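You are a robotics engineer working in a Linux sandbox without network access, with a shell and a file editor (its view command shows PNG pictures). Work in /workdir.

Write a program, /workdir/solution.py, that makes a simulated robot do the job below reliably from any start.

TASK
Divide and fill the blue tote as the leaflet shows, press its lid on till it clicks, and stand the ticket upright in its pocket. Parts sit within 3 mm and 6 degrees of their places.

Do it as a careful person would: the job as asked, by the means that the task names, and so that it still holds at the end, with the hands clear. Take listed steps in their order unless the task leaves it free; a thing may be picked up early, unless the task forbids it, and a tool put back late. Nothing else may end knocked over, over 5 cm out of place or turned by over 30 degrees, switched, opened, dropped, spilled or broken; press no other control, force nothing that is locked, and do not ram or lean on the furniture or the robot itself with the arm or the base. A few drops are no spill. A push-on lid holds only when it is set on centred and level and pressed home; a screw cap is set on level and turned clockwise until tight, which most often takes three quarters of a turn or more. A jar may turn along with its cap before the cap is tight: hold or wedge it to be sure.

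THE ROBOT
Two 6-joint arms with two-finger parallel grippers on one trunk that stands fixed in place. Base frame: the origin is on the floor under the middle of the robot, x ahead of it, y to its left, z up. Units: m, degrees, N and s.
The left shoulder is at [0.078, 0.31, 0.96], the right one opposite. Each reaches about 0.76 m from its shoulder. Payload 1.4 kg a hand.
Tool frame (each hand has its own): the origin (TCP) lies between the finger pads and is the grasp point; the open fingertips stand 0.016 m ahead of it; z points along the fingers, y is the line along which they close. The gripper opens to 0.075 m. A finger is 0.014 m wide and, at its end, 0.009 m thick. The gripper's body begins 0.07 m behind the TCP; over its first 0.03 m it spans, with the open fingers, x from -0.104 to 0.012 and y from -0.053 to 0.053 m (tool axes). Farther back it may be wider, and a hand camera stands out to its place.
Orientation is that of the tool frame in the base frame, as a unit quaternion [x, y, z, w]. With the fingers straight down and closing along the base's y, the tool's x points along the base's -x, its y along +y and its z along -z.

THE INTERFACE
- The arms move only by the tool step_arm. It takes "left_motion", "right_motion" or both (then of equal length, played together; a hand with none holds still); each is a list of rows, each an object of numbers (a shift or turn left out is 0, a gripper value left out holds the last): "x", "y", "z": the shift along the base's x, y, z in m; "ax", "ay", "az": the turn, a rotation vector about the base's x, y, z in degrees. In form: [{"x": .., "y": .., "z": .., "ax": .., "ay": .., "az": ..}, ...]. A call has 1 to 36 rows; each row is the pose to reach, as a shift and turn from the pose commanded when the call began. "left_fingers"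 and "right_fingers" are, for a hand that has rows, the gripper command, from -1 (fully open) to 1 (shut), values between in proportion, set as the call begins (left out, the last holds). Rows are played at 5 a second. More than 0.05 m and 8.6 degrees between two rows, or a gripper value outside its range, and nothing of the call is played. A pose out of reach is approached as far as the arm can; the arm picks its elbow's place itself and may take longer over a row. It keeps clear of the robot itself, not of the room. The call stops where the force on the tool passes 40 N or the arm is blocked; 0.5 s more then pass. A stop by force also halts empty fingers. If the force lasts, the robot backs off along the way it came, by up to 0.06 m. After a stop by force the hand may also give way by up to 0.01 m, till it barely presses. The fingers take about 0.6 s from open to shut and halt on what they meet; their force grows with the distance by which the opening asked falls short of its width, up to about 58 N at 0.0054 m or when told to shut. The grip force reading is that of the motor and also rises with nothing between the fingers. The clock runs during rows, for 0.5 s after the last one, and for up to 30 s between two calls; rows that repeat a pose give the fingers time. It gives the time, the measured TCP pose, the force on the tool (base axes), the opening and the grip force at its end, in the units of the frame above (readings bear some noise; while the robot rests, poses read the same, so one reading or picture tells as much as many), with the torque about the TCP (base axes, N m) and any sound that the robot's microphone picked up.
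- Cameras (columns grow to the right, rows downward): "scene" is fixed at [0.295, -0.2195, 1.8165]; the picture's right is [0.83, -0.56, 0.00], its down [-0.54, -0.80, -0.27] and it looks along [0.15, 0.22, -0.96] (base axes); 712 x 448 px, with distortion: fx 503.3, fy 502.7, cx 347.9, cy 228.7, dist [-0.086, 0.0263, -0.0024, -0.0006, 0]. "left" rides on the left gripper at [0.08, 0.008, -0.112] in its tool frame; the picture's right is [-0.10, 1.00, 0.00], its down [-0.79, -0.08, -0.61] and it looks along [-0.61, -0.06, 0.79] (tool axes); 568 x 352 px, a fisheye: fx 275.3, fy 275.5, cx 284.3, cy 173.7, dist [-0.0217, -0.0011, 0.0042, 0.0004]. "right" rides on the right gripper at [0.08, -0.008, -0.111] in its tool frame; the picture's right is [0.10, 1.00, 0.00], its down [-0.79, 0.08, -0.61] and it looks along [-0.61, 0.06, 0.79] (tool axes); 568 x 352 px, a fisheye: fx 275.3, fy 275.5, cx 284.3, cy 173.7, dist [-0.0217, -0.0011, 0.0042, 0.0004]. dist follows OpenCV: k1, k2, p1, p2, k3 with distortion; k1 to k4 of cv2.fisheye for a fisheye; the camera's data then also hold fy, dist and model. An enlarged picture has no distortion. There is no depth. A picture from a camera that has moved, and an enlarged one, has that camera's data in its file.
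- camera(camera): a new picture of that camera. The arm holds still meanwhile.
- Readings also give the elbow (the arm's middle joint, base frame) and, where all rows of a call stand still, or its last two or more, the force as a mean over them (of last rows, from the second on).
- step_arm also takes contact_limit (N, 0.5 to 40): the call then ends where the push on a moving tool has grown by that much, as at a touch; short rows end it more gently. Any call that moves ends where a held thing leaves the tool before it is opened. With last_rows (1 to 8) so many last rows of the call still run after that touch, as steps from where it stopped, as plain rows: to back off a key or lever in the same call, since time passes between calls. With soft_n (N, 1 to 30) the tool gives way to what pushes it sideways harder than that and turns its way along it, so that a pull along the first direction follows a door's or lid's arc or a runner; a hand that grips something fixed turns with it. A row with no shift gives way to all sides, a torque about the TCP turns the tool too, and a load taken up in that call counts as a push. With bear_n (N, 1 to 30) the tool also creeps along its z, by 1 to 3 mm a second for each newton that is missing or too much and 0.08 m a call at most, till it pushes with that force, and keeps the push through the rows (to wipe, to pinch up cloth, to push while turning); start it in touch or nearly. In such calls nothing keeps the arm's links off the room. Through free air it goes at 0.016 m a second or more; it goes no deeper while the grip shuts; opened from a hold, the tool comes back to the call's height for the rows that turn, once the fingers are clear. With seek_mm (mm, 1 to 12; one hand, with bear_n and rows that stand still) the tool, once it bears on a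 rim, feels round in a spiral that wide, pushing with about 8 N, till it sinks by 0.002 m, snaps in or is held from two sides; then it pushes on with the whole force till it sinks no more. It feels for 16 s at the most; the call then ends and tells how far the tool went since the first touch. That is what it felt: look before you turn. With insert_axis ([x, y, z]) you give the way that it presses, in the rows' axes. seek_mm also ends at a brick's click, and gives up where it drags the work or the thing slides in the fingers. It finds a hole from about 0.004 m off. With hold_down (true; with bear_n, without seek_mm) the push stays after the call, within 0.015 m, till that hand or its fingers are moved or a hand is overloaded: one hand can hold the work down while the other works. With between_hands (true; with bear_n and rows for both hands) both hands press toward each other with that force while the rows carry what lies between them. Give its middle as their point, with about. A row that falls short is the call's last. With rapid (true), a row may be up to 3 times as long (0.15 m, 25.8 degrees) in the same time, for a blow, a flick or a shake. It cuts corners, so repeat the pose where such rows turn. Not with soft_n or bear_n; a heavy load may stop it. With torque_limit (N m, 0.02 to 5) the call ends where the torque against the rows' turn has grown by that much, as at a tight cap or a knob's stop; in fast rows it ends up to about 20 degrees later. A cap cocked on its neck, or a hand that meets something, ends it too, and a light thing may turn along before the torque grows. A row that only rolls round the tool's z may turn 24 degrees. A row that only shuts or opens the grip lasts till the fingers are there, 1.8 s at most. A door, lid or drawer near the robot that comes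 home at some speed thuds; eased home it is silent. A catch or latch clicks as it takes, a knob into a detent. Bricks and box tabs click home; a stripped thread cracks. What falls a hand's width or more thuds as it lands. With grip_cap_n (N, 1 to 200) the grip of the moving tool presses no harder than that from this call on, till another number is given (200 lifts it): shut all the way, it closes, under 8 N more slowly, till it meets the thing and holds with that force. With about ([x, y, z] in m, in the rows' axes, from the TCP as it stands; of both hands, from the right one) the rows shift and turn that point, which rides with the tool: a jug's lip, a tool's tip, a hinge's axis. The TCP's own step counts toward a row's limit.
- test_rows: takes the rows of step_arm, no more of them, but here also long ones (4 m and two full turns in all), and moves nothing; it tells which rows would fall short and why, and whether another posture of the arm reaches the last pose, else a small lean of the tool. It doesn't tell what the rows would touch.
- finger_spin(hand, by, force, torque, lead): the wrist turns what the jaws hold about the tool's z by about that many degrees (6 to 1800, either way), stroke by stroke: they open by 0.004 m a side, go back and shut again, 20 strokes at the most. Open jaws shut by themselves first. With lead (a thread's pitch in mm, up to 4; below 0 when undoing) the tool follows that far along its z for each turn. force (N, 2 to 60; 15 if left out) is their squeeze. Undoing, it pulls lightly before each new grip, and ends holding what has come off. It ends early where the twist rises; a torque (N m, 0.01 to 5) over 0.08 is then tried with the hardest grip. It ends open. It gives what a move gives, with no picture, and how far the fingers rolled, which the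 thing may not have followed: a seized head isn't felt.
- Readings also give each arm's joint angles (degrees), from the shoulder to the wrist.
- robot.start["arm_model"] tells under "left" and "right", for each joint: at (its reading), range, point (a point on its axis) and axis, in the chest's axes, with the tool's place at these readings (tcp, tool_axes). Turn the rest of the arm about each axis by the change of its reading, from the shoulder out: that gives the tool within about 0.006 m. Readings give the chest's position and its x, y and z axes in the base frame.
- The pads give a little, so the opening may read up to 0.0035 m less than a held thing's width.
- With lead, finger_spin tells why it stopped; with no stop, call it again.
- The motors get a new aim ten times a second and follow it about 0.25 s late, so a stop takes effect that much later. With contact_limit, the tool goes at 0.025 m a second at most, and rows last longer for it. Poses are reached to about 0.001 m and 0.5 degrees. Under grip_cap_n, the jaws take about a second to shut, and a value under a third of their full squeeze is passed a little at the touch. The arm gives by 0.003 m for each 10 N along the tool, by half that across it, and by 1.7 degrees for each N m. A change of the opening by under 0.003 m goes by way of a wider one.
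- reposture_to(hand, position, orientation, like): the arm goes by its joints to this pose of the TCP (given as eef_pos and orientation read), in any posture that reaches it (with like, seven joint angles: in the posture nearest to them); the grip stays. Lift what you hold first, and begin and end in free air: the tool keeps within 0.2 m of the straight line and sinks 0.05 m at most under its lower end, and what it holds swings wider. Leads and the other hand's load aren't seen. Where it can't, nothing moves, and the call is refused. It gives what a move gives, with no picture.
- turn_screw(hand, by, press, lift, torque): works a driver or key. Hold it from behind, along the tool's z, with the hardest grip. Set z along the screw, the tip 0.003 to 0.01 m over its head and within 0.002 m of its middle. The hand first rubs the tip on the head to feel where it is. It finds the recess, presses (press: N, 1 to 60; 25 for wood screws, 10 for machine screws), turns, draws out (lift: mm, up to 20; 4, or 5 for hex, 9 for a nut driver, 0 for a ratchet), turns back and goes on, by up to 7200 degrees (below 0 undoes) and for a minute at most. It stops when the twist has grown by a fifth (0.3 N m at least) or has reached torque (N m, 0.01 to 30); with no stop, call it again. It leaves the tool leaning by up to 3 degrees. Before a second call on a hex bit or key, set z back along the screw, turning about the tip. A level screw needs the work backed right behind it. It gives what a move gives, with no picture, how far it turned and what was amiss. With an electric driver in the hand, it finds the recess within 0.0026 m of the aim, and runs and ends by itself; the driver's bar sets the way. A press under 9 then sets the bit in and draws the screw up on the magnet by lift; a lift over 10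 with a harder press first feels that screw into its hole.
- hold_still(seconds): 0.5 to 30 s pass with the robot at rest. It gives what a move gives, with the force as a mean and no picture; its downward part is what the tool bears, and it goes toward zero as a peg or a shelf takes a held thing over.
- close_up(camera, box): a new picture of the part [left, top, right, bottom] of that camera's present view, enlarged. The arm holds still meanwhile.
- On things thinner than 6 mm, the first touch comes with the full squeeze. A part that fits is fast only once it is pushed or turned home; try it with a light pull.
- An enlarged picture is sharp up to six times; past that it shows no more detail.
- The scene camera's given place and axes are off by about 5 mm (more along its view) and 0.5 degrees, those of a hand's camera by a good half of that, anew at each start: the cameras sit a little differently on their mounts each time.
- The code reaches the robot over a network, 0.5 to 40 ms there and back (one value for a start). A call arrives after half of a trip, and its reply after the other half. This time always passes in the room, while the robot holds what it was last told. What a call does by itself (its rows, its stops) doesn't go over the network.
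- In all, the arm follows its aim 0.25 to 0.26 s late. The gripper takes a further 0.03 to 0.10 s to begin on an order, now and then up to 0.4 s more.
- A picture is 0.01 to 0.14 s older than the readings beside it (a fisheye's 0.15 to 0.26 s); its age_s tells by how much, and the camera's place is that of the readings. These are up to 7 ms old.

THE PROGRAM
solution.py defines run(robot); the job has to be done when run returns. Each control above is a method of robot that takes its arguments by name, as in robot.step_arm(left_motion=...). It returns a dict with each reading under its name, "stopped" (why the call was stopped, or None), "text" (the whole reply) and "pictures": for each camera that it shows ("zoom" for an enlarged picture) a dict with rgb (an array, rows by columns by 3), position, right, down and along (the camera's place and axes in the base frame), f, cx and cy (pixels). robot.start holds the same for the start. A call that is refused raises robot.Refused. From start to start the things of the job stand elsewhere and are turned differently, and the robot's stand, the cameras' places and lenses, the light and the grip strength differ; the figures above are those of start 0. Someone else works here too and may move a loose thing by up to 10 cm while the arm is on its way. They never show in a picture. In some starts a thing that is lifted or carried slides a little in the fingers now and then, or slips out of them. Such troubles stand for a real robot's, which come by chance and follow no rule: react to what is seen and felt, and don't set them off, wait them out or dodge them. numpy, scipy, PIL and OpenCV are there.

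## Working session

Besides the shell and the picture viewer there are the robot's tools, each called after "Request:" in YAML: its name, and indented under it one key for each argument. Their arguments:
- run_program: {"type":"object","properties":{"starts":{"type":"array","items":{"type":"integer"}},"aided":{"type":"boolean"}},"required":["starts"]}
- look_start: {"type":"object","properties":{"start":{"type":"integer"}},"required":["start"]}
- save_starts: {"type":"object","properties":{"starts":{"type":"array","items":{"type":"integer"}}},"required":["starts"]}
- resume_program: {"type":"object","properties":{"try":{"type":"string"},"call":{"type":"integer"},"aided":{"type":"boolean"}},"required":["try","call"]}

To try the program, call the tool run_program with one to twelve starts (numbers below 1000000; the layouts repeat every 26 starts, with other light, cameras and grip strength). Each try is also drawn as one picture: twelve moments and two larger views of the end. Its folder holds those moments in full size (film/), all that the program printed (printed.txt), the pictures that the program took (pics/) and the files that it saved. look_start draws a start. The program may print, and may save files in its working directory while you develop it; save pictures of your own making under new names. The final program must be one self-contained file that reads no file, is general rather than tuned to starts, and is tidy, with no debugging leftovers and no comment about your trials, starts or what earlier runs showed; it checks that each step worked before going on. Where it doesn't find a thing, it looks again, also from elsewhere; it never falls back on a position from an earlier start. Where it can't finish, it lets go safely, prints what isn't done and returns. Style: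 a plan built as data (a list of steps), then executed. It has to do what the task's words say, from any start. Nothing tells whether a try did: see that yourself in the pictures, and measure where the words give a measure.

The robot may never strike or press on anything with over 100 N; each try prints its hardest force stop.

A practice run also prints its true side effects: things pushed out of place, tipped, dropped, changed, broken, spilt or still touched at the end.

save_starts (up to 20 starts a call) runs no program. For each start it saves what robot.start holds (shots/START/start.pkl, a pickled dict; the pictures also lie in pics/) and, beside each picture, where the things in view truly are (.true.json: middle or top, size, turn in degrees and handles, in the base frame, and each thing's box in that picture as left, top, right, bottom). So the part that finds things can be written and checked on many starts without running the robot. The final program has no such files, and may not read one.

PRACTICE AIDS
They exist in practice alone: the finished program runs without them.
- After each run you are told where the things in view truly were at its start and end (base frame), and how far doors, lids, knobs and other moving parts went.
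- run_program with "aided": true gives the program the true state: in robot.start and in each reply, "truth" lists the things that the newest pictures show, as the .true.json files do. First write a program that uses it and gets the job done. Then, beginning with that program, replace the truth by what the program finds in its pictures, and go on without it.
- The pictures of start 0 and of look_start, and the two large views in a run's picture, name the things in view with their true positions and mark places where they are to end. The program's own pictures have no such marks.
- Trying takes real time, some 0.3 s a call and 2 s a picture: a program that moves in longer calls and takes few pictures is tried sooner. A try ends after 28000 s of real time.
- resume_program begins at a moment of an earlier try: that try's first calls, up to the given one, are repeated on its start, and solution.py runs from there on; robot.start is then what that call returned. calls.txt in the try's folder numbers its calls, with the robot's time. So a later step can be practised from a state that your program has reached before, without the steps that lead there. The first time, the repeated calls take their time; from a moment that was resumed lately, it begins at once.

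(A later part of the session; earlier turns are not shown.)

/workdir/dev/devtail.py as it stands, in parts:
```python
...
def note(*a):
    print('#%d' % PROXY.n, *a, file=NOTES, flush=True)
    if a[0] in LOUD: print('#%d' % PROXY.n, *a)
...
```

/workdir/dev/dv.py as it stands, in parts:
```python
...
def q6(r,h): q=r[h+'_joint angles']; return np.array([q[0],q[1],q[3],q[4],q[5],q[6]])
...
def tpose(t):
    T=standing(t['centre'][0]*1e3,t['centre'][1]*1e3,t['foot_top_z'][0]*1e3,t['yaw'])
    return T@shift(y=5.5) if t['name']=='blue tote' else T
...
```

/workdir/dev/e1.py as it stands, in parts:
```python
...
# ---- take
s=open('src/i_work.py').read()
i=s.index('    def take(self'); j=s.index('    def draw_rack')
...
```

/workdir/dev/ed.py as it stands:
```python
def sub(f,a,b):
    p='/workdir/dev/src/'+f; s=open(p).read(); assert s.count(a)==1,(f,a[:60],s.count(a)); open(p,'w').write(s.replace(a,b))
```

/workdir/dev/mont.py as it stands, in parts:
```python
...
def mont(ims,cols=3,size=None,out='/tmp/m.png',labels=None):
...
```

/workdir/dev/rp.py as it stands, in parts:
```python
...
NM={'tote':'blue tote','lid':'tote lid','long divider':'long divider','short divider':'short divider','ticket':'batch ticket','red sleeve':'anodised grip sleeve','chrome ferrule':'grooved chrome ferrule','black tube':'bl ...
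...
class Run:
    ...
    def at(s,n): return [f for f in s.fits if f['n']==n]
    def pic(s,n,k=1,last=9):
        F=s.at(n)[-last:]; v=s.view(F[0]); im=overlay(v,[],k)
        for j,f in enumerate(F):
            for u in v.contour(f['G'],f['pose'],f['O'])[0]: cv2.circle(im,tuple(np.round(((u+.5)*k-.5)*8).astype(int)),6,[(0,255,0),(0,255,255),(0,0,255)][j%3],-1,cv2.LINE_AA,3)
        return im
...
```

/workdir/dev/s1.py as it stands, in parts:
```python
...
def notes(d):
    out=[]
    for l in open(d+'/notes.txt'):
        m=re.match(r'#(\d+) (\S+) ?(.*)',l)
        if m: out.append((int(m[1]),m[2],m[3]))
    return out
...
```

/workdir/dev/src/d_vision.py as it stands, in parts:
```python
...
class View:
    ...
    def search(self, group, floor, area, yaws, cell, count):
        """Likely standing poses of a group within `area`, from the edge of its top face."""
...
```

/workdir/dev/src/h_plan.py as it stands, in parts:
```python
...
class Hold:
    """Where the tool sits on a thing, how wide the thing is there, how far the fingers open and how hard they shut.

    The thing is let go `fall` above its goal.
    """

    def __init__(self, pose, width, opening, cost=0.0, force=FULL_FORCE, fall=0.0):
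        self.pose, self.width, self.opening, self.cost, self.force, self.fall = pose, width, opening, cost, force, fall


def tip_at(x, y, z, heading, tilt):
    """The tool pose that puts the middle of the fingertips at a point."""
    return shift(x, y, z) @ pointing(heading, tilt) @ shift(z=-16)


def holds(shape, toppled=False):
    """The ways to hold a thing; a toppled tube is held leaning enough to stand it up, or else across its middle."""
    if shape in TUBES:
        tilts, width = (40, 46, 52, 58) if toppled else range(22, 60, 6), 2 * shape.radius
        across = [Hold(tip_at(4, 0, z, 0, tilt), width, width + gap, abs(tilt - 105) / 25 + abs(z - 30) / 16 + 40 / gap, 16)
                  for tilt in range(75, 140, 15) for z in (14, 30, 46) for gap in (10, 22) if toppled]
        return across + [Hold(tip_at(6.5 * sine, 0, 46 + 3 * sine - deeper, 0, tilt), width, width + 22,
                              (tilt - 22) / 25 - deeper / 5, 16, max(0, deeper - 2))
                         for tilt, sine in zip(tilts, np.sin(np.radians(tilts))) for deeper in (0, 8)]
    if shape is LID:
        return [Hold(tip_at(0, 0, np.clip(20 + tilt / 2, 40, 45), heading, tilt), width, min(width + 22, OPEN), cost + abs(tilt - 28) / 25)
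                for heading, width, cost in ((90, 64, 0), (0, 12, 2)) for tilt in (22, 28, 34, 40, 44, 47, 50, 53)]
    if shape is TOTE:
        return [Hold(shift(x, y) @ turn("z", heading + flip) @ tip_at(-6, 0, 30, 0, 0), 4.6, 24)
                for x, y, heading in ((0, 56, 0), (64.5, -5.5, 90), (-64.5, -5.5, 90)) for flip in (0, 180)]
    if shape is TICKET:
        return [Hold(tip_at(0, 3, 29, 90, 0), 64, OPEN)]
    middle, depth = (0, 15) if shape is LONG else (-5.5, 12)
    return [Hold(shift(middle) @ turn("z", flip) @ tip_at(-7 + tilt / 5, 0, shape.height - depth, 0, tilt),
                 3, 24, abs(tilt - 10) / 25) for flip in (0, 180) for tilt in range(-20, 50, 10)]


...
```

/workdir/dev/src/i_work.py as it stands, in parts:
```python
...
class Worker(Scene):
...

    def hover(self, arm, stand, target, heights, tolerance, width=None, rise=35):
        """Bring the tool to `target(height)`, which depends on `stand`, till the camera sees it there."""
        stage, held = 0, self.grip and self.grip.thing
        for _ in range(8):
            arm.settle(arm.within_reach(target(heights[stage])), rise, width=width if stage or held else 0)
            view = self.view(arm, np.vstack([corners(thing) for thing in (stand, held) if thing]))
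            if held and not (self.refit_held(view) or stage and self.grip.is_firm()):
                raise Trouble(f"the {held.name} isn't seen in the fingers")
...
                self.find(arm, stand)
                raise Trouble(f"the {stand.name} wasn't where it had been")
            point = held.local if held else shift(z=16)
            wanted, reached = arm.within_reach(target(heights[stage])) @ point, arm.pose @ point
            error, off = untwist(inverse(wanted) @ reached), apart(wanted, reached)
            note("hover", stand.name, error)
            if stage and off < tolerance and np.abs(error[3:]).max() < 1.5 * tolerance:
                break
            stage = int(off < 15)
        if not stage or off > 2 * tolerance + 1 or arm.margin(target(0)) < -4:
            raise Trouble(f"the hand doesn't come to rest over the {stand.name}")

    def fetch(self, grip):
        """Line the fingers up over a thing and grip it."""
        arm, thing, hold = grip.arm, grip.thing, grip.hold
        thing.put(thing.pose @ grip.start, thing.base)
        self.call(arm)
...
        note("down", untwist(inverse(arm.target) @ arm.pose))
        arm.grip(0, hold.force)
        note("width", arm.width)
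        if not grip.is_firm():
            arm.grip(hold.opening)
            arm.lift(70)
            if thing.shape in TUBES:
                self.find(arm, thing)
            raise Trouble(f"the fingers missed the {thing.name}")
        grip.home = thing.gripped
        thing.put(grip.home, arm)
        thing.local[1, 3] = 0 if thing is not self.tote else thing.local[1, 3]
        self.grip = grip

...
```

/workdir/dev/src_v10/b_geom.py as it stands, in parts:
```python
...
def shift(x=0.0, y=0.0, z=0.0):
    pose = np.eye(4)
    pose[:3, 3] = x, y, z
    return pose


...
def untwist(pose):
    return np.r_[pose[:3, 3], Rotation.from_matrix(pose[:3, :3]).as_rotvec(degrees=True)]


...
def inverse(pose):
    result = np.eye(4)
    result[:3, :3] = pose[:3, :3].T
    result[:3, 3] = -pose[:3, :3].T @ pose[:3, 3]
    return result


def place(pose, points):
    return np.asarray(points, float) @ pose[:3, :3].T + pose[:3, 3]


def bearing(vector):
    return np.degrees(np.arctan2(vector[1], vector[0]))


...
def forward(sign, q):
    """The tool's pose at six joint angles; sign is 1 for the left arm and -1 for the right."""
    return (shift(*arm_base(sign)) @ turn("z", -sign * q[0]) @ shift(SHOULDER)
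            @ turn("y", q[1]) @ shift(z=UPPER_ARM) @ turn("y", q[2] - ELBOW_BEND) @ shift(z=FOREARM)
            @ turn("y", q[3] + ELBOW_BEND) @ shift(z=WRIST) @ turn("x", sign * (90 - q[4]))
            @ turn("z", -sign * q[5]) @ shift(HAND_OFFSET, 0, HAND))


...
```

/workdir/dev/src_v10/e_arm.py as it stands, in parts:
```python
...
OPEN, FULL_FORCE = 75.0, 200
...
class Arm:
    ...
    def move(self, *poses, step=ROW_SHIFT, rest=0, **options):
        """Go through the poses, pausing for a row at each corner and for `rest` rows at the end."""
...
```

View /tmp/m.png

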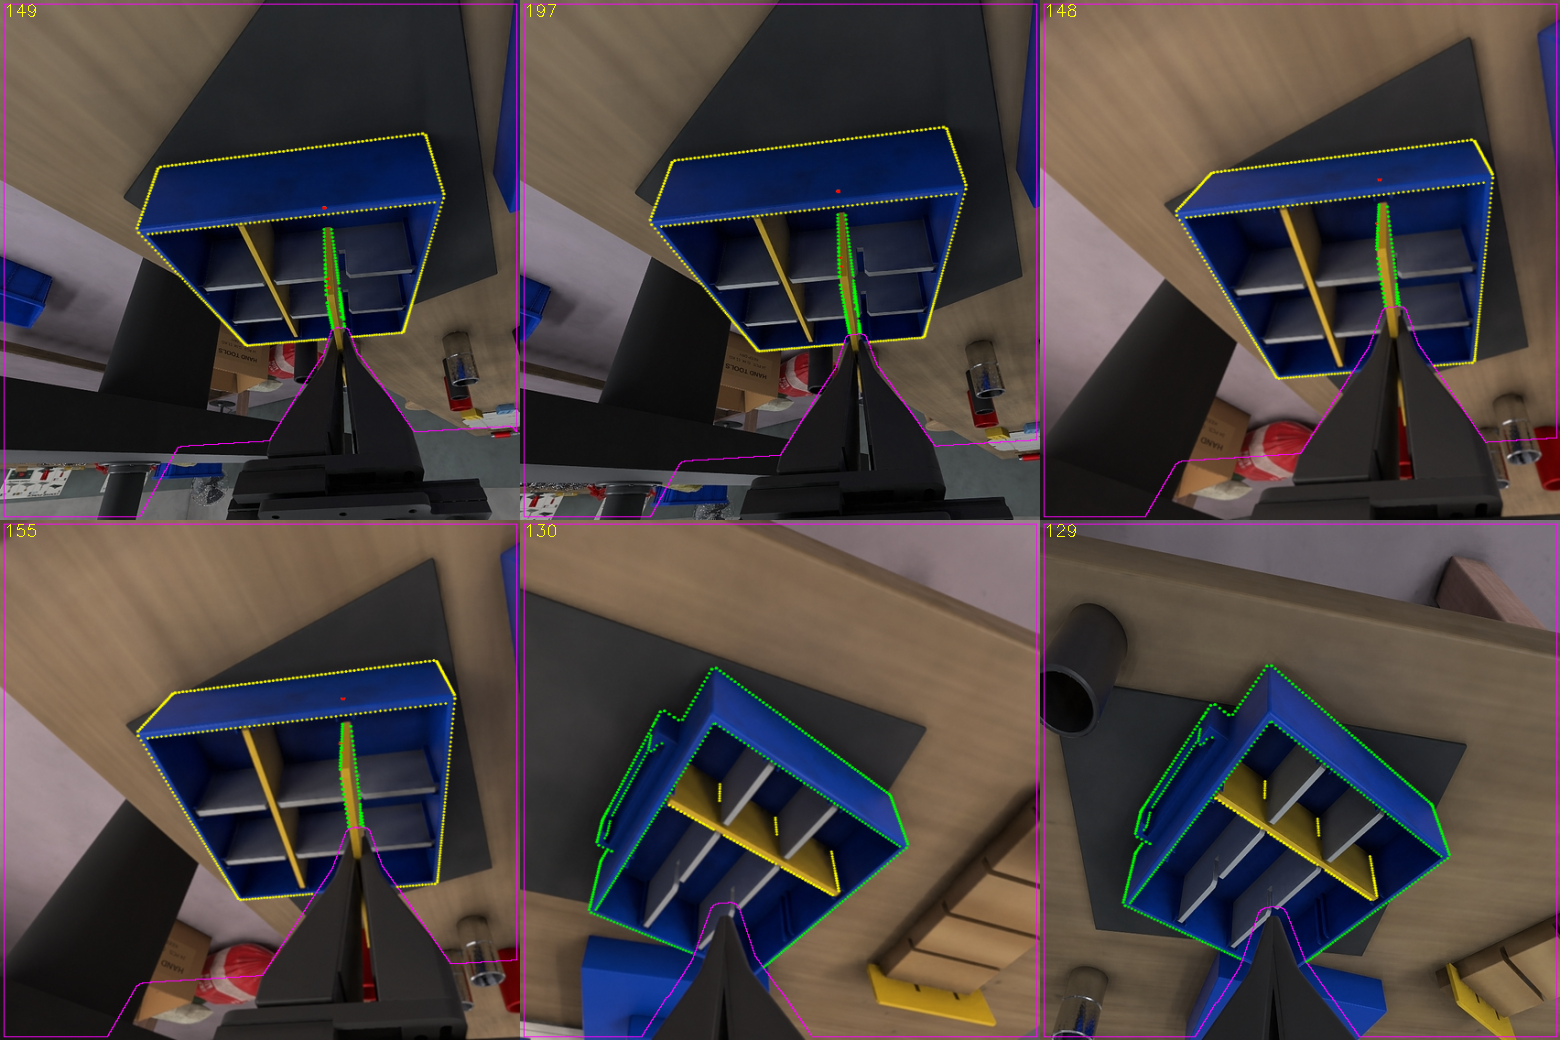

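```bash
cd /workdir/dev; cat > t70.py <<'E'
import glob,re,numpy as np
for p in sorted(glob.glob('/workdir/runs/04*/notes.txt')+glob.glob('/workdir/runs/039*/notes.txt')):
    out=[]; cur=None
    for l in open(p):
        if 'TAKE' in l:
            w=l.split(); cur=None
            if 'divider' in l: cur=[w[2][0]+w[5]]; out.append(cur)
        if cur and re.search(r' lower -(12|3) ',l):
            v=np.array(l.split('[')[1].split(']')[0].split(),float)
            if ' -12 ' in l: cur.append('y%+.0f'%v[1] if v[2]<-6 else 'T(%+.0f,%.0f)'%(v[1],v[2]))
            else: cur[-1]+=':%.0f'%v[2]
    print(p.split('/')[-2].replace('start',''),' | '.join(' '.join(c[:4]) for c in out)[:140])
E
python3 t70.py
```

```text
039_130 l10 y+0:1 | l10 y+0:4 | s10 y-1:-0 | s20 y-0:1
039_136 l10 y-0:-0 | l10 y+0:3 | s10 y+0:2 | s10 y+0:2
039_16 l10 y+0:0 | l10 y+1:-1 | s10 y+1:-0 | s10 y+0:-1
039_17 l10 y-1:0 | l10 y+0:-1 | s10 y+0:3 | s10 y+0:0
039_19 l10 y+2:4 | l10 y+1:6 | s10 y-0:0 | s10 y-0:2
039_4 l10 y-1:1 | l10 y-0:0 | s10 y+0:0 | s10 y-0:2
040_20 l10 y-0:0 | l10 y+0:1 | s10 y-0:0 | s10 y+0:0
040_21 l10 y-0:0 | l10 y+0:-0 | l10 y-0:-0 | l10 y-0:-0 | l10 y+1:-0 | s10 y-0:-0 | s10 y+0:-0
040_22 l10 y-1:0 | l10 y+0:5 | l10 y-0:2 | l10 y+0:1 | s10 y-1:1 | s10 y+0:-0
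040_24 l10 y+0:4 | l10 y+0:7 | l10 y+0:-0 | s10 y-1:-0 | s10 y-0:-0
040_25 l10 T(-1,1) y-0:1 | l10 y-0:3 | l10 y-0:-1 | l10 y+0:0 | l10 y-0:0 | l10 y+0:0 | s10 y-0:-1 | s20 y+0:1
040_9 l10 y-0:0 | l10 y+0:0 | l10 y+0:0 | s10 y+0:-0 | s10 y-0:-1
041_200 l10 y-1:0 | l10 y-0:1 | s10 y-1:4 | s10 y-1:8
041_201 l10 y+1:2 | l10 T(-1,2) y-0:1 | s10 y+0:1 | s10 y+0:0
041_202 l10 y-1:-1 | l10 y+0:4 | s10 y-0:-1 | s10 y-1:1
041_203 l10 y-0:-0 | l10 y-0:-0 | s10 y+0:-0 | s10 y-0:-1
041_204 l10 y-0:-0 | l10 y+0:-2 | s10 y+0:1 | s10 y+1:3
041_205 l10 T(-0,-0) y+0:0 | l10 y+0:-1 | s10 y-0:1 | s20 y-0:1
041_206 l10 y-0:2 | l10 y-0:5 | s10 y-0:1 | s10 y+0:2
041_9 l10 y+1:1 | l10 y+0:-2 | s10 y-0:-0 | s10 y-0:0
042_204 l10 y+0:-1 | l10 y+1:-0 | s10 y-0:-1 | s10 y-0:0
042_206 l10 y-0:1 | l10 y+0:-3 | s10 y+0:2
042_207 l10 T(-1,1) y+0:-0 | l10 y-0:-0 | s10 y+1:-0 | s20 y-0:0
042_208 l10 T(+0,-6) y+1:12 y+0:9 | l10 y-1:2 | s10 y+1:4 | s20 y+0:-1
042_209 l10 y+0:0 | l10 y-1:0 | s10 y+0:0 | s10 y-0:0
042_210 l10 y+0:-0 | l10 y+0:1 | l10 y+0:2 | l10 y-0:0 | s10 y+1:-0 | s10 y-0:1
042_211 l10 T(-0,-5) y+1:6 | l10 y-0:2 | l10 y+0:3 | l10 y+0:-0 | s10 y-0:-0 | s10 y+0:-1
042_212 l10 y-0:5 | l10 y+0:-0 | s10 y-0:0 | s10 y-0:-0
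043_204 l10 y-0:0 | l10 y-0:-2 | s10 y-0:6 | s10 y-0:14 y+0:13 y+0:14
043_206 l10 y+0:6 | l10 T(-0,2) y-0:-1 | s10 y-0:0 | s10 y-1:4
043_213 l10 y-0:-1 | l10 y-0:0 | s10 y-0:5 | s10 y-1:5
043_214 l10 y-0:-0 | l10 y-0:0 | s10 y+0:-0 | s10 y+0:1
043_215 l0 y-0:1 | l10 y+0:0 | s10 y+0:0 | s10 y-0:-0
043_216 l10 y-1:-0 | l10 y-0:1 | s10 y+0:-0 | s10 y+0:0
043_217 l10 T(+0,2) y+0:3 | l10 y+0:1 | s10 y-0:4 | s20 y+0:1
043_218 l10 y+0:-1 | l10 T(+0,8) y-0:-1 | s20 y-0:1 | s30 T(-4,1) T(-3,2) T(-3,10)
043_219 l10 y-0:-0 | l10 y+0:-1 | s10 y+0:0 | s10 y+0:1
043_220 l10 y-0:0 | l10 y+0:1 | s10 y+1:0 | s10 y-1:0
```

```bash
cd /workdir/dev; grep -v miss ../runs/043_start215/notes.txt | awk '/TAKE ticket/{c++} c>=1' | cut -c1-170 | head -44; echo; grep -v miss ../runs/043_start206/notes.txt | awk '/TAKE ticket/{c++} c>=1' | grep "go True\|go False\|go \[" | cut -c1-170 | head -14
```

```text
#460 TAKE ticket left 0 3.8
#462 hover rack [-5.7  0.6  0.  -0.5  7.7  0.3]
#464 hover rack [ 1.3  0.1 -1.   0.3  0.2 -0.1]
#465 down [-0.9 -0.7  0.1  0.3  0.1 -0.1]
#466 width 62.4
#470 hover tote [ 4.1  0.2  2.3 -2.3 -0.4 -0.4]
#472 hover tote [ 0.1 -1.2 -0.2  0.   0.1  0.5]
#472 go [   1.6    0.6   42.7 -127.1  127.1   -0.3]
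#473 go (22, 17) [-22.5 -66.2  18.   41.3 -65.1  22.8] [10.5 -4.2  1.4] [0.7, -0.3, 3.6]
#474 go (22, 17) [-22.1 -62.   17.4  41.7 -62.   22.1] [10.1 -4.2  0.3] [0.9, 2.5, 5.1]
#475 go (38, 15) [-24.5 -62.1  15.4  39.1 -62.4  22.7] [10.1 -6.6  0.3] [-3.8, 4.0, 3.0]
#476 go (41, 15) [-24.9 -62.1  14.7  38.6 -62.4  22.6] [10.1 -7.1  0.4] [-2.6, 3.6, 4.5]
#477 go (44, 15) [-26.  -61.6  14.1  37.5 -62.   22.6] [10.2 -7.6  0.3] [-2.2, 3.5, 4.0]
#478 go (47, 15) [-26.7 -61.5  13.3  36.7 -61.9  22.1] [10.1 -7.9  0.3] [-3.0, 4.8, 2.7]
#479 go (50, 15) [-26.8 -61.8  13.   36.5 -62.3  22.2] [10.  -8.3  0.3] [-3.4, 5.6, 3.9]
#480 go (53, 15) [-27.  -61.9  12.7  36.2 -62.3  22.6] [10.1 -8.9  0.4] [-3.1, 4.6, 2.9]
#481 go (34, 8, 1.5) [-26.5 -61.7  14.5  37.2 -61.8  21.3] [ 9.6 -6.1  0.4] [3.2, 1.6, 8.5]
#482 go True [-26.6 -62.8  15.9  37.1 -62.8  22.3]
#485 hover tote [-0.3 -0.5 -0.1  0.3  0.2 -0.4]
#487 hover tote [ 0.6  0.4 -1.  -0.2 -0.3  0.3]
#487 go [   1.7    0.7   42.5 -127.1  127.1   -0.4]
#488 go (22, 17) [-23.4 -66.8  17.2  40.4 -66.1  22. ] [12.2 -4.3  1.1] [0.0, 0.6, 2.2]
#489 go (22, 17) [-23.  -62.   16.7  40.8 -62.4  21.4] [11.7 -4.2  0. ] [0.6, 2.7, 3.1]
#490 go (38, 15) [-24.7 -62.3  14.1  38.8 -62.9  21.5] [11.3 -6.7  0.2] [-2.2, 4.3, 3.7]
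#491 go (41, 15) [-25.6 -62.2  13.4  37.9 -62.8  21.2] [11.2 -7.   0.1] [-2.1, 3.6, 3.8]
#492 go (44, 15) [-26.8 -62.4  13.1  36.6 -63.   21.3] [11.3 -7.4  0.2] [-3.4, 3.6, 3.7]
#493 go (47, 15) [-27.5 -62.5  12.7  35.9 -63.1  21.5] [11.3 -7.9  0.2] [-4.3, 5.1, 2.6]
#494 go (50, 15) [-27.3 -62.1  12.   36.1 -62.9  21.2] [11.3 -8.3  0.1] [-5.5, 4.4, 2.6]
#495 go (53, 15) [-26.7 -62.4  11.3  36.5 -63.2  21.3] [11.3 -9.   0.2] [-4.7, 4.5, 3.5]
#496 go (34, 8, 1.5) [-27.  -62.5  13.7  36.6 -63.   20.5] [10.9 -6.2  0.1] [3.4, 2.0, 7.6]
#497 go True [-26.1 -62.4  14.7  37.5 -62.8  21.4]
#500 hover tote [-0.9 -0.2  1.6 -0.6 -0.1  0. ]
#502 hover tote [ 1.3  0.2 -1.  -0.5  0.2  0. ]
#502 go [   1.9    0.6   41.3 -127.3  127.3   -0. ]
#503 go (22, 17) [-23.2 -66.4  18.   40.5 -65.8  23.1] [ 8.8 -4.5  0.9] [0.3, 1.4, 2.6]
#504 go (22, 17) [-23.4 -64.3  17.6  40.4 -64.5  22.7] [ 8.  -4.6  0.1] [1.7, 1.4, 4.6]
#505 go (38, 15) [-24.8 -61.8  15.3  38.8 -62.5  22.5] [ 8.1 -6.5 -0.2] [-1.6, 3.4, 4.6]
#506 go (41, 15) [-25.8 -61.9  15.1  37.8 -62.4  22.8] [ 8.1 -6.9  0.1] [-2.8, 4.9, 3.6]
#507 go (44, 15) [-26.2 -62.   14.5  37.3 -62.5  22.7] [ 8.1 -7.4  0.1] [-2.4, 3.9, 4.3]
#508 go (47, 15) [-27.7 -62.1  13.9  35.7 -62.6  22.6] [ 8.2 -7.8  0.1] [-4.5, 3.8, 3.6]
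#509 go (50, 15) [-29.5 -62.   13.   33.9 -62.6  21.9] [ 8.1 -8.   0. ] [-3.5, 3.4, 2.6]
#510 go (53, 15) [-31.3 -62.2  12.9  32.  -62.8  22.2] [ 8.1 -8.3  0. ] [-3.8, 3.5, 2.6]
#511 go (34, 8, 1.5) [-31.3 -62.1  15.4  32.3 -62.4  21.6] [ 7.7 -5.6  0.2] [5.2, 2.4, 7.4]
#512 go True [-30.2 -62.7  15.5  33.5 -62.8  21.9]

#421 go [   1.8   -0.7   40.5  126.9 -126.9   -0.7]
#431 go True [-34.4 -63.2  22.1  29.3 -62.7  15.7]
#436 go [   1.8   -0.7   40.2  127.  -127.    -0.6]
#446 go True [-37.7 -63.4  22.7  25.9 -62.6  15.9]
#451 go [   1.9   -0.7   40.2  127.  -127.    -0.5]
#461 go True [-33.9 -63.1  22.3  29.8 -62.6  16.5]
#466 go [   1.8   -0.7   40.2  127.1 -127.1   -0.5]
#476 go True [-37.7 -63.2  22.7  26.  -62.5  15.9]
#483 go [   1.8   -0.6   40.2  127.1 -127.1   -0.4]
#493 go True [-34.1 -63.2  22.5  29.6 -62.5  16.7]
#498 go [   1.8   -0.6   40.2  127.1 -127.1   -0.4]
#508 go True [-37.7 -63.4  22.8  26.  -62.5  16.1]
#513 go [   1.7   -0.6   40.2  127.1 -127.1   -0.3]
#523 go True [-32.4 -62.8  18.1  31.4 -62.3  12.6]
```

```bash
cd /workdir/dev; cat > t71.py <<'E'
from rp import *
ims=[]
for run,ns in (('043_start215',(472,482,512)),('043_start206',(421,446,523))):
    r=Run(run)
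    for n in ns:
        ims.append(r.pic(n,2)); f=r.at(n)[-1]; tr=f['view']['truth']
        T=tpose([x for x in tr if x['name']=='blue tote'][0]); k=[x for x in tr if x['name']==NM['ticket']][0]
        print(run,n,place(inverse(T),np.array(k['centre'])*1e3),k['yaw']-bearing(T[:,0]),k['tilt'],[(x['name'],round(x['score'],2),x['points']) for x in r.at(n)],q6(r.calls[n-1],'left'))
mont(ims,3,560)
E
python3 t71.py
```

```text
043_start215 472 [  8.35 -69.96  54.  ] -179.0 13 [('ticket', 0.96, 26), ('ticket', 0.96, 26), ('closed tote', 0.85, 240)] [ 21.4  28.1 110.7  44.5  77.7  80.4]
043_start215 482 [  3.25 -67.13  40.  ] -180.0 12 [('closed tote', 0.82, 238)] [ 22.7  32.  108.2  44.4  78.7  80.7]
043_start215 512 [ -0.35 -66.9   40.  ] -179.0 10 [('closed tote', 0.8, 227)] [ 24.   32.1 107.4  44.5  80.7  81.8]
043_start206 421 [ -9.33 -71.15  51.  ] 179.0 13 [('ticket', 0.96, 24), ('ticket', 0.96, 24), ('closed tote', 0.87, 279)] [ 36.9  39.1  94.5  57.9  94.8 -66.5]
043_start206 446 [ -2.82 -68.37  40.  ] 181.0 15 [('closed tote', 0.87, 252)] [ 36.1  43.6  89.9  59.9  95.2 -65.8]
043_start206 523 [  1.04 -67.34  36.  ] 180.0 11 [('closed tote', 0.82, 254)] [ 34.6  42.6  91.6  57.   93.1 -67.6]
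```

View /tmp/m.png

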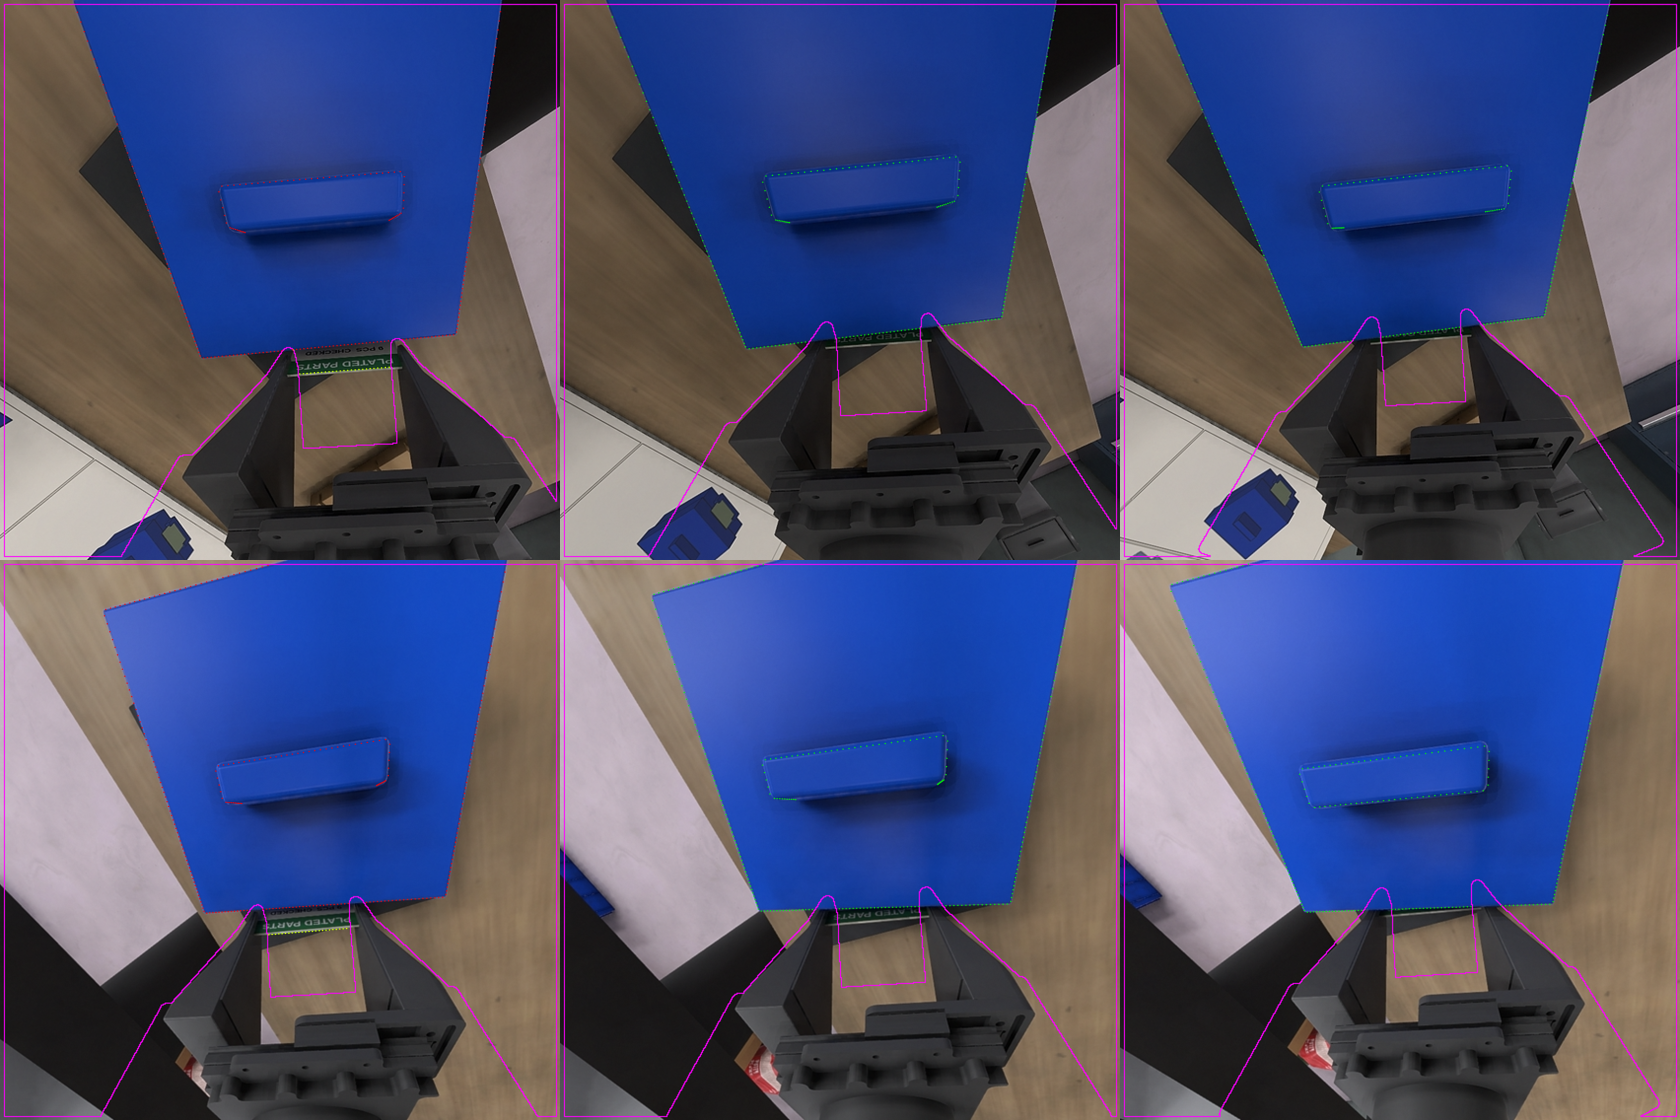

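```bash
cd /workdir/dev; cat > t72.py <<'E'
from rp import *
import re,sys
num=lambda s: np.array(s.split(),float)
rows=[]
for p in sorted(glob.glob('/workdir/runs/%s*/notes.txt'%(sys.argv[1] if len(sys.argv)>1 else '04'))):
    L=[l for l in open(p) if ' go ' in l]
    if not L: continue
    run=p.split('/')[-2]; R=Run(run); out=[]
    for l in L:
        B=re.findall(r'\[([^\]]*)\]',l); n=int(l.split()[0][1:])
        if l.split()[2].startswith('['):
            loc=num(B[0]); steps=0; lean=None; n0=n
        elif l.split()[2].startswith('('):
            steps+=1; b=num(B[0]); a=num(B[1]); lead=0 if lean is None and b[2]<b[5] else 3 if lean is None else lead
            if lean is None: lean=a[0]; z0=b[lead+2]
            if steps==2: y2=b[lead+1]
            if steps==3: x3,z3=abs(b[lead]),b[lead+2]
            last=a
        else:
            b=num(B[0]); tr=R.at(n)[-1]['view']['truth']; k=[x for x in tr or [] if x['name']==NM['ticket']]
            ok=max(b[2],b[5])<18.5 and (b[1]+b[4])/2>-66
            out.append('%s lean %.1f true %s y %.1f z %.0f,%.0f x %.0f n%d'%('OK' if ok else '--',lean,'%.0f'%np.sqrt(max(0,k[0]['tilt']**2-last[1]**2)) if k else '?',y2,z0,z3,x3,steps-3))
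    print(run.replace('start',''),'x%.1f'%loc[0],' | '.join(out[:3]))
E
python3 t72.py | cut -c1-190
```

```text
040_20 x5.2 OK lean 6.1 true 6 y -65.4 z 18,15 x 27 n4
040_21 x4.1 OK lean 6.0 true 6 y -63.7 z 17,15 x 29 n3
040_22 x5.4 OK lean 6.1 true 5 y -61.2 z 18,16 x 27 n3
040_24 x4.9 OK lean 6.4 true 6 y -60.8 z 17,15 x 23 n5
040_25 x2.5 OK lean 8.9 true 9 y -64.0 z 19,16 x 27 n6
040_9 x5.2 OK lean 6.2 true 6 y -63.8 z 18,16 x 28 n6
041_200 x5.4 OK lean 6.1 true 6 y -61.3 z 18,16 x 25 n6
041_201 x5.7 -- lean 6.0 true 5 y -61.2 z 18,13 x 27 n1 | OK lean 5.9 true 4 y -63.2 z 17,15 x 28 n6
041_202 x5.8 OK lean 6.3 true 5 y -63.8 z 18,14 x 24 n5
041_203 x5.3 OK lean 6.0 true 5 y -62.8 z 18,16 x 28 n3
041_205 x3.6 OK lean 7.2 true 8 y -62.9 z 19,17 x 30 n6
041_9 x4.2 OK lean 6.4 true 5 y -62.9 z 18,16 x 28 n6
042_207 x3.9 OK lean 6.5 true 7 y -63.0 z 19,16 x 26 n6
042_208 x3.8 OK lean 6.4 true 9 y -62.5 z 20,17 x 27 n6
042_209 x4.6 OK lean 6.1 true 7 y -64.2 z 19,16 x 27 n6
042_210 x4.7 OK lean 6.3 true 8 y -63.4 z 18,15 x 28 n6
042_211 x4.1 OK lean 5.7 true 8 y -60.1 z 18,16 x 29 n3
042_212 x3.6 OK lean 7.1 true 7 y -63.5 z 19,16 x 28 n6Traceback (most recent call last):
  File "/workdir/dev/t72.py", line 20, in <module>
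    b=num(B[0]); tr=R.at(n)[-1]['view']['truth']; k=[x for x in tr or [] if x['name']==NM['ticket']]
          ~^^^
IndexError: list index out of range
```

```bash
cd /workdir/dev; grep -h " go " ../runs/043_start204/notes.txt | cut -c1-150 | head -5; grep -h " go " ../runs/043_start*/notes.txt | grep -v "\]$" | head -3; sed -i "s/L=\[l for l in open(p) if ' go ' in l\]/L=[l for l in open(p) if l.split()[1:2]==['go']]/" t72.py; python3 t72.py 043 | cut -c1-190
```

```text
#188 trouble the short divider doesn't go into its slots
#528 go [   2.1    0.1   40.   126.5 -126.5   -1.7]
#529 go (22, 17) [-40.9 -66.7  22.6  22.9 -67.1  18.2] [ 9.7  3.9 -0.7] [-0.1, 0.9, 1.4]
#530 go (22, 17) [-40.1 -59.7  22.   23.8 -59.1  17.5] [9.7 4.  0.2] [-2.7, -0.3, 1.5]
#531 go (38, 15) [-34.1 -60.1  21.9  29.5 -59.2  15.6] [10.2  5.7  0.3] [-6.7, 1.7, 1.0]
#188 trouble the short divider doesn't go into its slots
#477 trouble the ticket doesn't go into the pocket
#528 trouble the ticket doesn't go into the pocket
043_204 x2.1 OK lean 9.7 true 10 y -59.1 z 18,16 x 30 n6
043_206 x1.7 -- lean 10.4 true 11 y -61.2 z 18,15 x 28 n6 | -- lean 12.1 true 14 y -60.5 z 18,16 x 28 n6 | -- lean 8.8 true 10 y -60.1 z 19,16 x 27 n6
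043_213 x4.8 OK lean 6.6 true 6 y -60.7 z 19,14 x 29 n3
043_214 x5.7 OK lean 6.4 true 5 y -61.5 z 18,15 x 26 n5
043_215 x1.1 -- lean 10.5 true 10 y -62.0 z 18,15 x 24 n6 | -- lean 12.2 true 13 y -62.0 z 17,14 x 25 n6 | -- lean 8.8 true 8 y -64.3 z 18,15 x 25 n6
043_216 x4.2 OK lean 5.9 true 5 y -62.7 z 19,17 x 26 n6
043_217 x3.0 OK lean 8.1 true 8 y -60.4 z 18,15 x 24 n4
043_219 x4.3 OK lean 5.9 true 6 y -63.4 z 18,16 x 28 n4
043_220 x5.1 OK lean 6.1 true 6 y -63.6 z 18,14 x 25 n5
```

```bash
cd /workdir/dev; cat > t73.py <<'E'
from rp import *
import sys
for p in sorted(glob.glob('/workdir/runs/04[123]*/notes.txt')):
    run=p.split('/')[-2]; R=Run(run); out=[]
    for n in sorted({f['n'] for f in R.fits}):
        F=R.at(n); K=[f for f in F if f['name']=='ticket' and f['last']]; T=[f for f in F if f['name']=='closed tote']
        if not K or not T or tuple(K[0]['spread'])[0]!=1 or K[0]['spread'][1]!=2: continue
        tr=K[0]['view']['truth']; hand=forward(1,K[0]['view']['q']+K[0]['offset'])
        Tt=tpose([x for x in tr if x['name']=='blue tote'][0]); k=[x for x in tr if x['name']==NM['ticket']]
        if not k: continue
        c=place(inverse(hand)@T[-1]['pose']@inverse(Tt),np.array(k[0]['centre'])*1e3)
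        g=place(inverse(hand)@K[0]['guess'],[0,0,22]); m=place(inverse(hand)@K[0]['pose'],[0,0,22])
        out.append('guess %.1f %.1f fit %.1f %.1f (%.2f %d) true %.1f %.1f'%(g[0],g[2],m[0],m[2],K[0]['score'],K[0]['points'],c[0],c[2]))
    if out: print(run.replace('start',''),' | '.join(out[:2]))
E
python3 t73.py
```

```text
041_200 guess 4.5 22.8 fit 5.1 22.4 (1.00 76) true 3.7 22.3 | guess 5.1 22.4 fit 5.3 22.5 (0.96 25) true 4.1 22.4
041_201 guess 2.5 22.8 fit 5.0 22.0 (0.99 76) true 4.7 20.3 | guess 5.0 22.0 fit 3.9 21.5 (0.92 26) true 4.5 20.5
041_202 guess 4.0 20.9 fit 5.5 20.2 (1.00 75) true 5.8 20.0 | guess 5.5 20.2 fit 4.4 19.6 (1.00 24) true 4.6 19.6
041_203 guess 4.1 22.2 fit 5.0 21.8 (1.00 77) true 5.1 21.6 | guess 5.0 21.8 fit 3.9 21.2 (1.00 24) true 5.0 21.3
041_205 guess 2.9 22.8 fit 3.4 21.9 (1.00 75) true 1.9 22.7 | guess 3.4 21.9 fit 3.6 22.0 (1.00 24) true 2.1 21.9
041_9 guess 3.0 21.5 fit 3.2 19.9 (1.00 73) true 2.4 20.3 | guess 3.3 19.9 fit 3.1 19.9 (1.00 24) true 2.1 20.1
042_207 guess 2.8 19.5 fit 3.8 18.9 (1.00 73) true 2.4 19.5 | guess 3.8 18.9 fit 3.9 19.0 (1.00 24) true 1.8 19.5
042_208 guess 2.5 23.6 fit 3.6 22.8 (1.00 76) true 2.1 23.2 | guess 3.6 22.8 fit 3.8 22.9 (0.74 24) true 2.2 23.8
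042_209 guess 3.1 21.6 fit 4.4 20.1 (1.00 74) true 1.7 21.0 | guess 4.4 20.1 fit 4.6 20.2 (1.00 24) true 2.7 20.9
042_210 guess 3.3 21.2 fit 4.8 20.2 (1.00 74) true 3.1 20.5 | guess 4.8 20.2 fit 5.0 20.3 (1.00 24) true 4.2 19.9
042_211 guess 3.0 22.0 fit 3.7 21.5 (1.00 74) true 3.3 22.5 | guess 3.7 21.5 fit 3.8 21.3 (1.00 75) true 3.5 20.6
042_212 guess 1.5 23.0 fit 3.2 21.8 (0.99 74) true 1.9 22.9 | guess 3.2 21.8 fit 3.3 21.9 (1.00 25) true 1.7 22.7
043_204 guess -0.2 18.8 fit 1.5 18.0 (1.00 68) true -0.4 16.8 | guess 1.5 18.0 fit 1.6 17.9 (1.00 36) true -0.6 16.7
043_206 guess 0.3 19.1 fit 1.5 18.5 (1.00 69) true 0.1 18.0 | guess 1.5 18.5 fit 0.5 17.9 (0.96 24) true 0.3 18.4
043_213 guess 2.5 23.5 fit 4.5 22.8 (0.99 77) true 3.0 22.9 | guess 4.5 22.8 fit 4.7 22.9 (0.99 24) true 3.2 22.6
043_214 guess 4.1 22.9 fit 5.4 21.6 (1.00 77) true 6.0 21.0 | guess 5.4 21.6 fit 5.5 21.7 (1.00 24) true 4.7 20.8
043_215 guess 1.3 21.6 fit 1.7 20.7 (1.00 72) true 1.2 20.3 | guess 1.7 20.7 fit 1.8 20.8 (0.96 26) true 0.8 20.6
043_216 guess 3.0 22.2 fit 3.1 20.9 (1.00 73) true 2.7 21.5 | guess 3.1 20.9 fit 3.0 20.8 (1.00 25) true 2.9 21.3
043_217 guess 1.7 21.8 fit 2.8 21.0 (1.00 74) true 3.5 20.8 | guess 2.8 21.0 fit 1.8 20.5 (0.92 26) true 2.3 21.0
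043_219 guess 2.9 21.6 fit 4.0 20.8 (1.00 75) true 4.0 20.3 | guess 4.0 20.8 fit 4.2 20.9 (1.00 24) true 2.8 20.3
043_220 guess 3.9 22.7 fit 4.9 21.5 (1.00 75) true 5.3 20.5 | guess 4.9 21.5 fit 3.8 21.0 (1.00 24) true 4.7 20.6
```

```bash
cd /workdir/dev; cat > t74.py <<'E'
import glob,re,numpy as np,collections
D=collections.defaultdict(list)
for p in sorted(glob.glob('/workdir/runs/04*/notes.txt')):
    k=None
    for l in open(p):
        w=l.split()
        if len(w)<2: continue
        if w[1] in('TAKE','RELAY'): k=w[2]+(' %d'%(int(w[-2] if w[1]=='TAKE' else w[-1])//20*20) if w[2] in('red','chrome','black','lid') else '')
        if w[1]=='down' and k: D[k].append(np.array(l.split('[')[1].split(']')[0].split(),float)[:3])
np.set_printoptions(precision=1,suppress=True)
for k,v in sorted(D.items()): v=np.array(v); print('%-12s %3d'%(k,len(v)),'x',np.percentile(v[:,0],[0,5,50,95,100]),'z',np.percentile(v[:,2],[0,5,50,95,100]),'y',abs(v[:,1]).max())
E
python3 t74.py
```

```text
black 20      87 x [-3.2 -2.6 -0.8  0.8  2. ] z [-2.7 -1.3  0.2  1.9  2.9] y 2.1
black 40       4 x [-0.9 -0.8 -0.   1.7  1.9] z [-0.3 -0.2  0.2  0.7  0.8] y 1.0
chrome 120     1 x [-3.6 -3.6 -3.6 -3.6 -3.6] z [3.3 3.3 3.3 3.3 3.3] y 0.9
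chrome 20     83 x [-4.9 -2.5 -0.6  1.4  3.7] z [-4.  -2.1  0.1  2.5  7.4] y 2.1
chrome 40      8 x [-2.1 -2.  -0.4  4.   5.2] z [-3.2 -2.2  0.7  2.2  2.2] y 2.8
lid 20        26 x [-4.1 -2.9 -0.9  1.1  2.4] z [-2.7 -1.7 -0.2  1.2  1.8] y 2.3
lid 40         4 x [-3.2 -2.9 -1.2 -0.4 -0.3] z [-0.8 -0.7  0.2  0.6  0.7] y 1.2
long          79 x [-2.2 -1.5 -0.1  1.2  3.5] z [-1.8 -1.4  0.   2.2  7.6] y 2.8
red 100        1 x [0.5 0.5 0.5 0.5 0.5] z [1.1 1.1 1.1 1.1 1.1] y 0.5
red 20        73 x [-5.6 -2.6 -1.1  0.7  1.1] z [-4.5 -1.6  0.1  1.3  2.2] y 2.1
red 40        22 x [-2.8 -2.3  0.9  8.1  8.9] z [-0.7 -0.6  0.8  2.4  3.3] y 1.7
red 80         1 x [-0.7 -0.7 -0.7 -0.7 -0.7] z [1.5 1.5 1.5 1.5 1.5] y 0.8
short         63 x [-2.1 -1.5 -0.1  1.1  1.5] z [-4.1 -2.9 -0.4  2.1  3.4] y 4.6
ticket        27 x [-1.8 -1.8 -0.4  1.9  2.7] z [-2.6 -1.3  0.5  3.3  3.9] y 2.2
```

```bash
cd /workdir/dev; python3 - <<'E'
from ed import sub
sub('h_plan.py','''    The thing is let go `fall` above its goal.
    """

    def __init__(self, pose, width, opening, cost=0.0, force=FULL_FORCE, fall=0.0):
        self.pose, self.width, self.opening, self.cost, self.force, self.fall = pose, width, opening, cost, force, fall
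''','''    The thing may sit `slack` beside its place on the pads, and is let go `fall` above its goal.
    """

    def __init__(self, pose, width, opening, cost=0.0, force=FULL_FORCE, fall=0.0, slack=5.0):
        self.pose, self.width, self.opening, self.cost = pose, width, opening, cost
        self.force, self.fall, self.slack = force, fall, slack
''')
sub('h_plan.py','''Hold(tip_at(0, 3, 29, 90, 0), 64, OPEN)''','''Hold(tip_at(0, 3.3, 29, 90, 0), 64, OPEN, slack=1.2)''')
sub('i_work.py','''        self.hover(arm, thing.base or thing, lambda z: shift(z=z) @ thing.gripped @ hold.pose, (60, 28), 2.0, hold.opening)
        arm.move(thing.gripped @ hold.pose, step=10, rest=2)
        note("down", untwist(inverse(arm.target) @ arm.pose))
''','''        aim = hold.pose
        for heights in (60, 28), (28, 28), (28, 28):
            self.hover(arm, thing.base or thing, lambda z: shift(z=z) @ thing.gripped @ aim, heights, 2.0, hold.opening)
            arm.move(thing.gripped @ aim, step=10, rest=2)
            miss = place(inverse(arm.pose) @ thing.gripped @ hold.pose, [0, 0, 10])[0]
            note("down", untwist(inverse(arm.target) @ arm.pose), round(miss, 1))
            if abs(miss) < hold.slack:
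                break
            aim = aim @ shift(0.5 * miss)
''')
sub('i_work.py','''    def hover(self, arm, stand, target, heights, tolerance, width=None, rise=35):''','''    def hover(self, arm, stand, target, heights, tolerance, width=None, rise=35):''')
E
grep -n "def hover" -A22 src/i_work.py
```

```text
119:    def hover(self, arm, stand, target, heights, tolerance, width=None, rise=35):
120-        """Bring the tool to `target(height)`, which depends on `stand`, till the camera sees it there."""
121-        stage, held = 0, self.grip and self.grip.thing
122-        for _ in range(8):
123-            arm.settle(arm.within_reach(target(heights[stage])), rise, width=width if stage or held else 0)
124-            view = self.view(arm, np.vstack([corners(thing) for thing in (stand, held) if thing]))
125-            if held and not (self.refit_held(view) or stage and self.grip.is_firm()):
126-                raise Trouble(f"the {held.name} isn't seen in the fingers")
127-            if not self.refit(view, stand, NEAR if tilt_of(stand.pose) < 15 else LYING):
128-                self.find(arm, stand)
129-                raise Trouble(f"the {stand.name} wasn't where it had been")
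130-            point = held.local if held else shift(z=16)
131-            wanted, reached = arm.within_reach(target(heights[stage])) @ point, arm.pose @ point
132-            error, off = untwist(inverse(wanted) @ reached), apart(wanted, reached)
133-            note("hover", stand.name, error)
134-            if stage and off < tolerance and np.abs(error[3:]).max() < 1.5 * tolerance:
135-                break
136-            stage = int(off < 15)
137-        if not stage or off > 2 * tolerance + 1 or arm.margin(target(0)) < -4:
138-            raise Trouble(f"the hand doesn't come to rest over the {stand.name}")
139-
140-    def fetch(self, grip):
141-        """Line the fingers up over a thing and grip it."""
```

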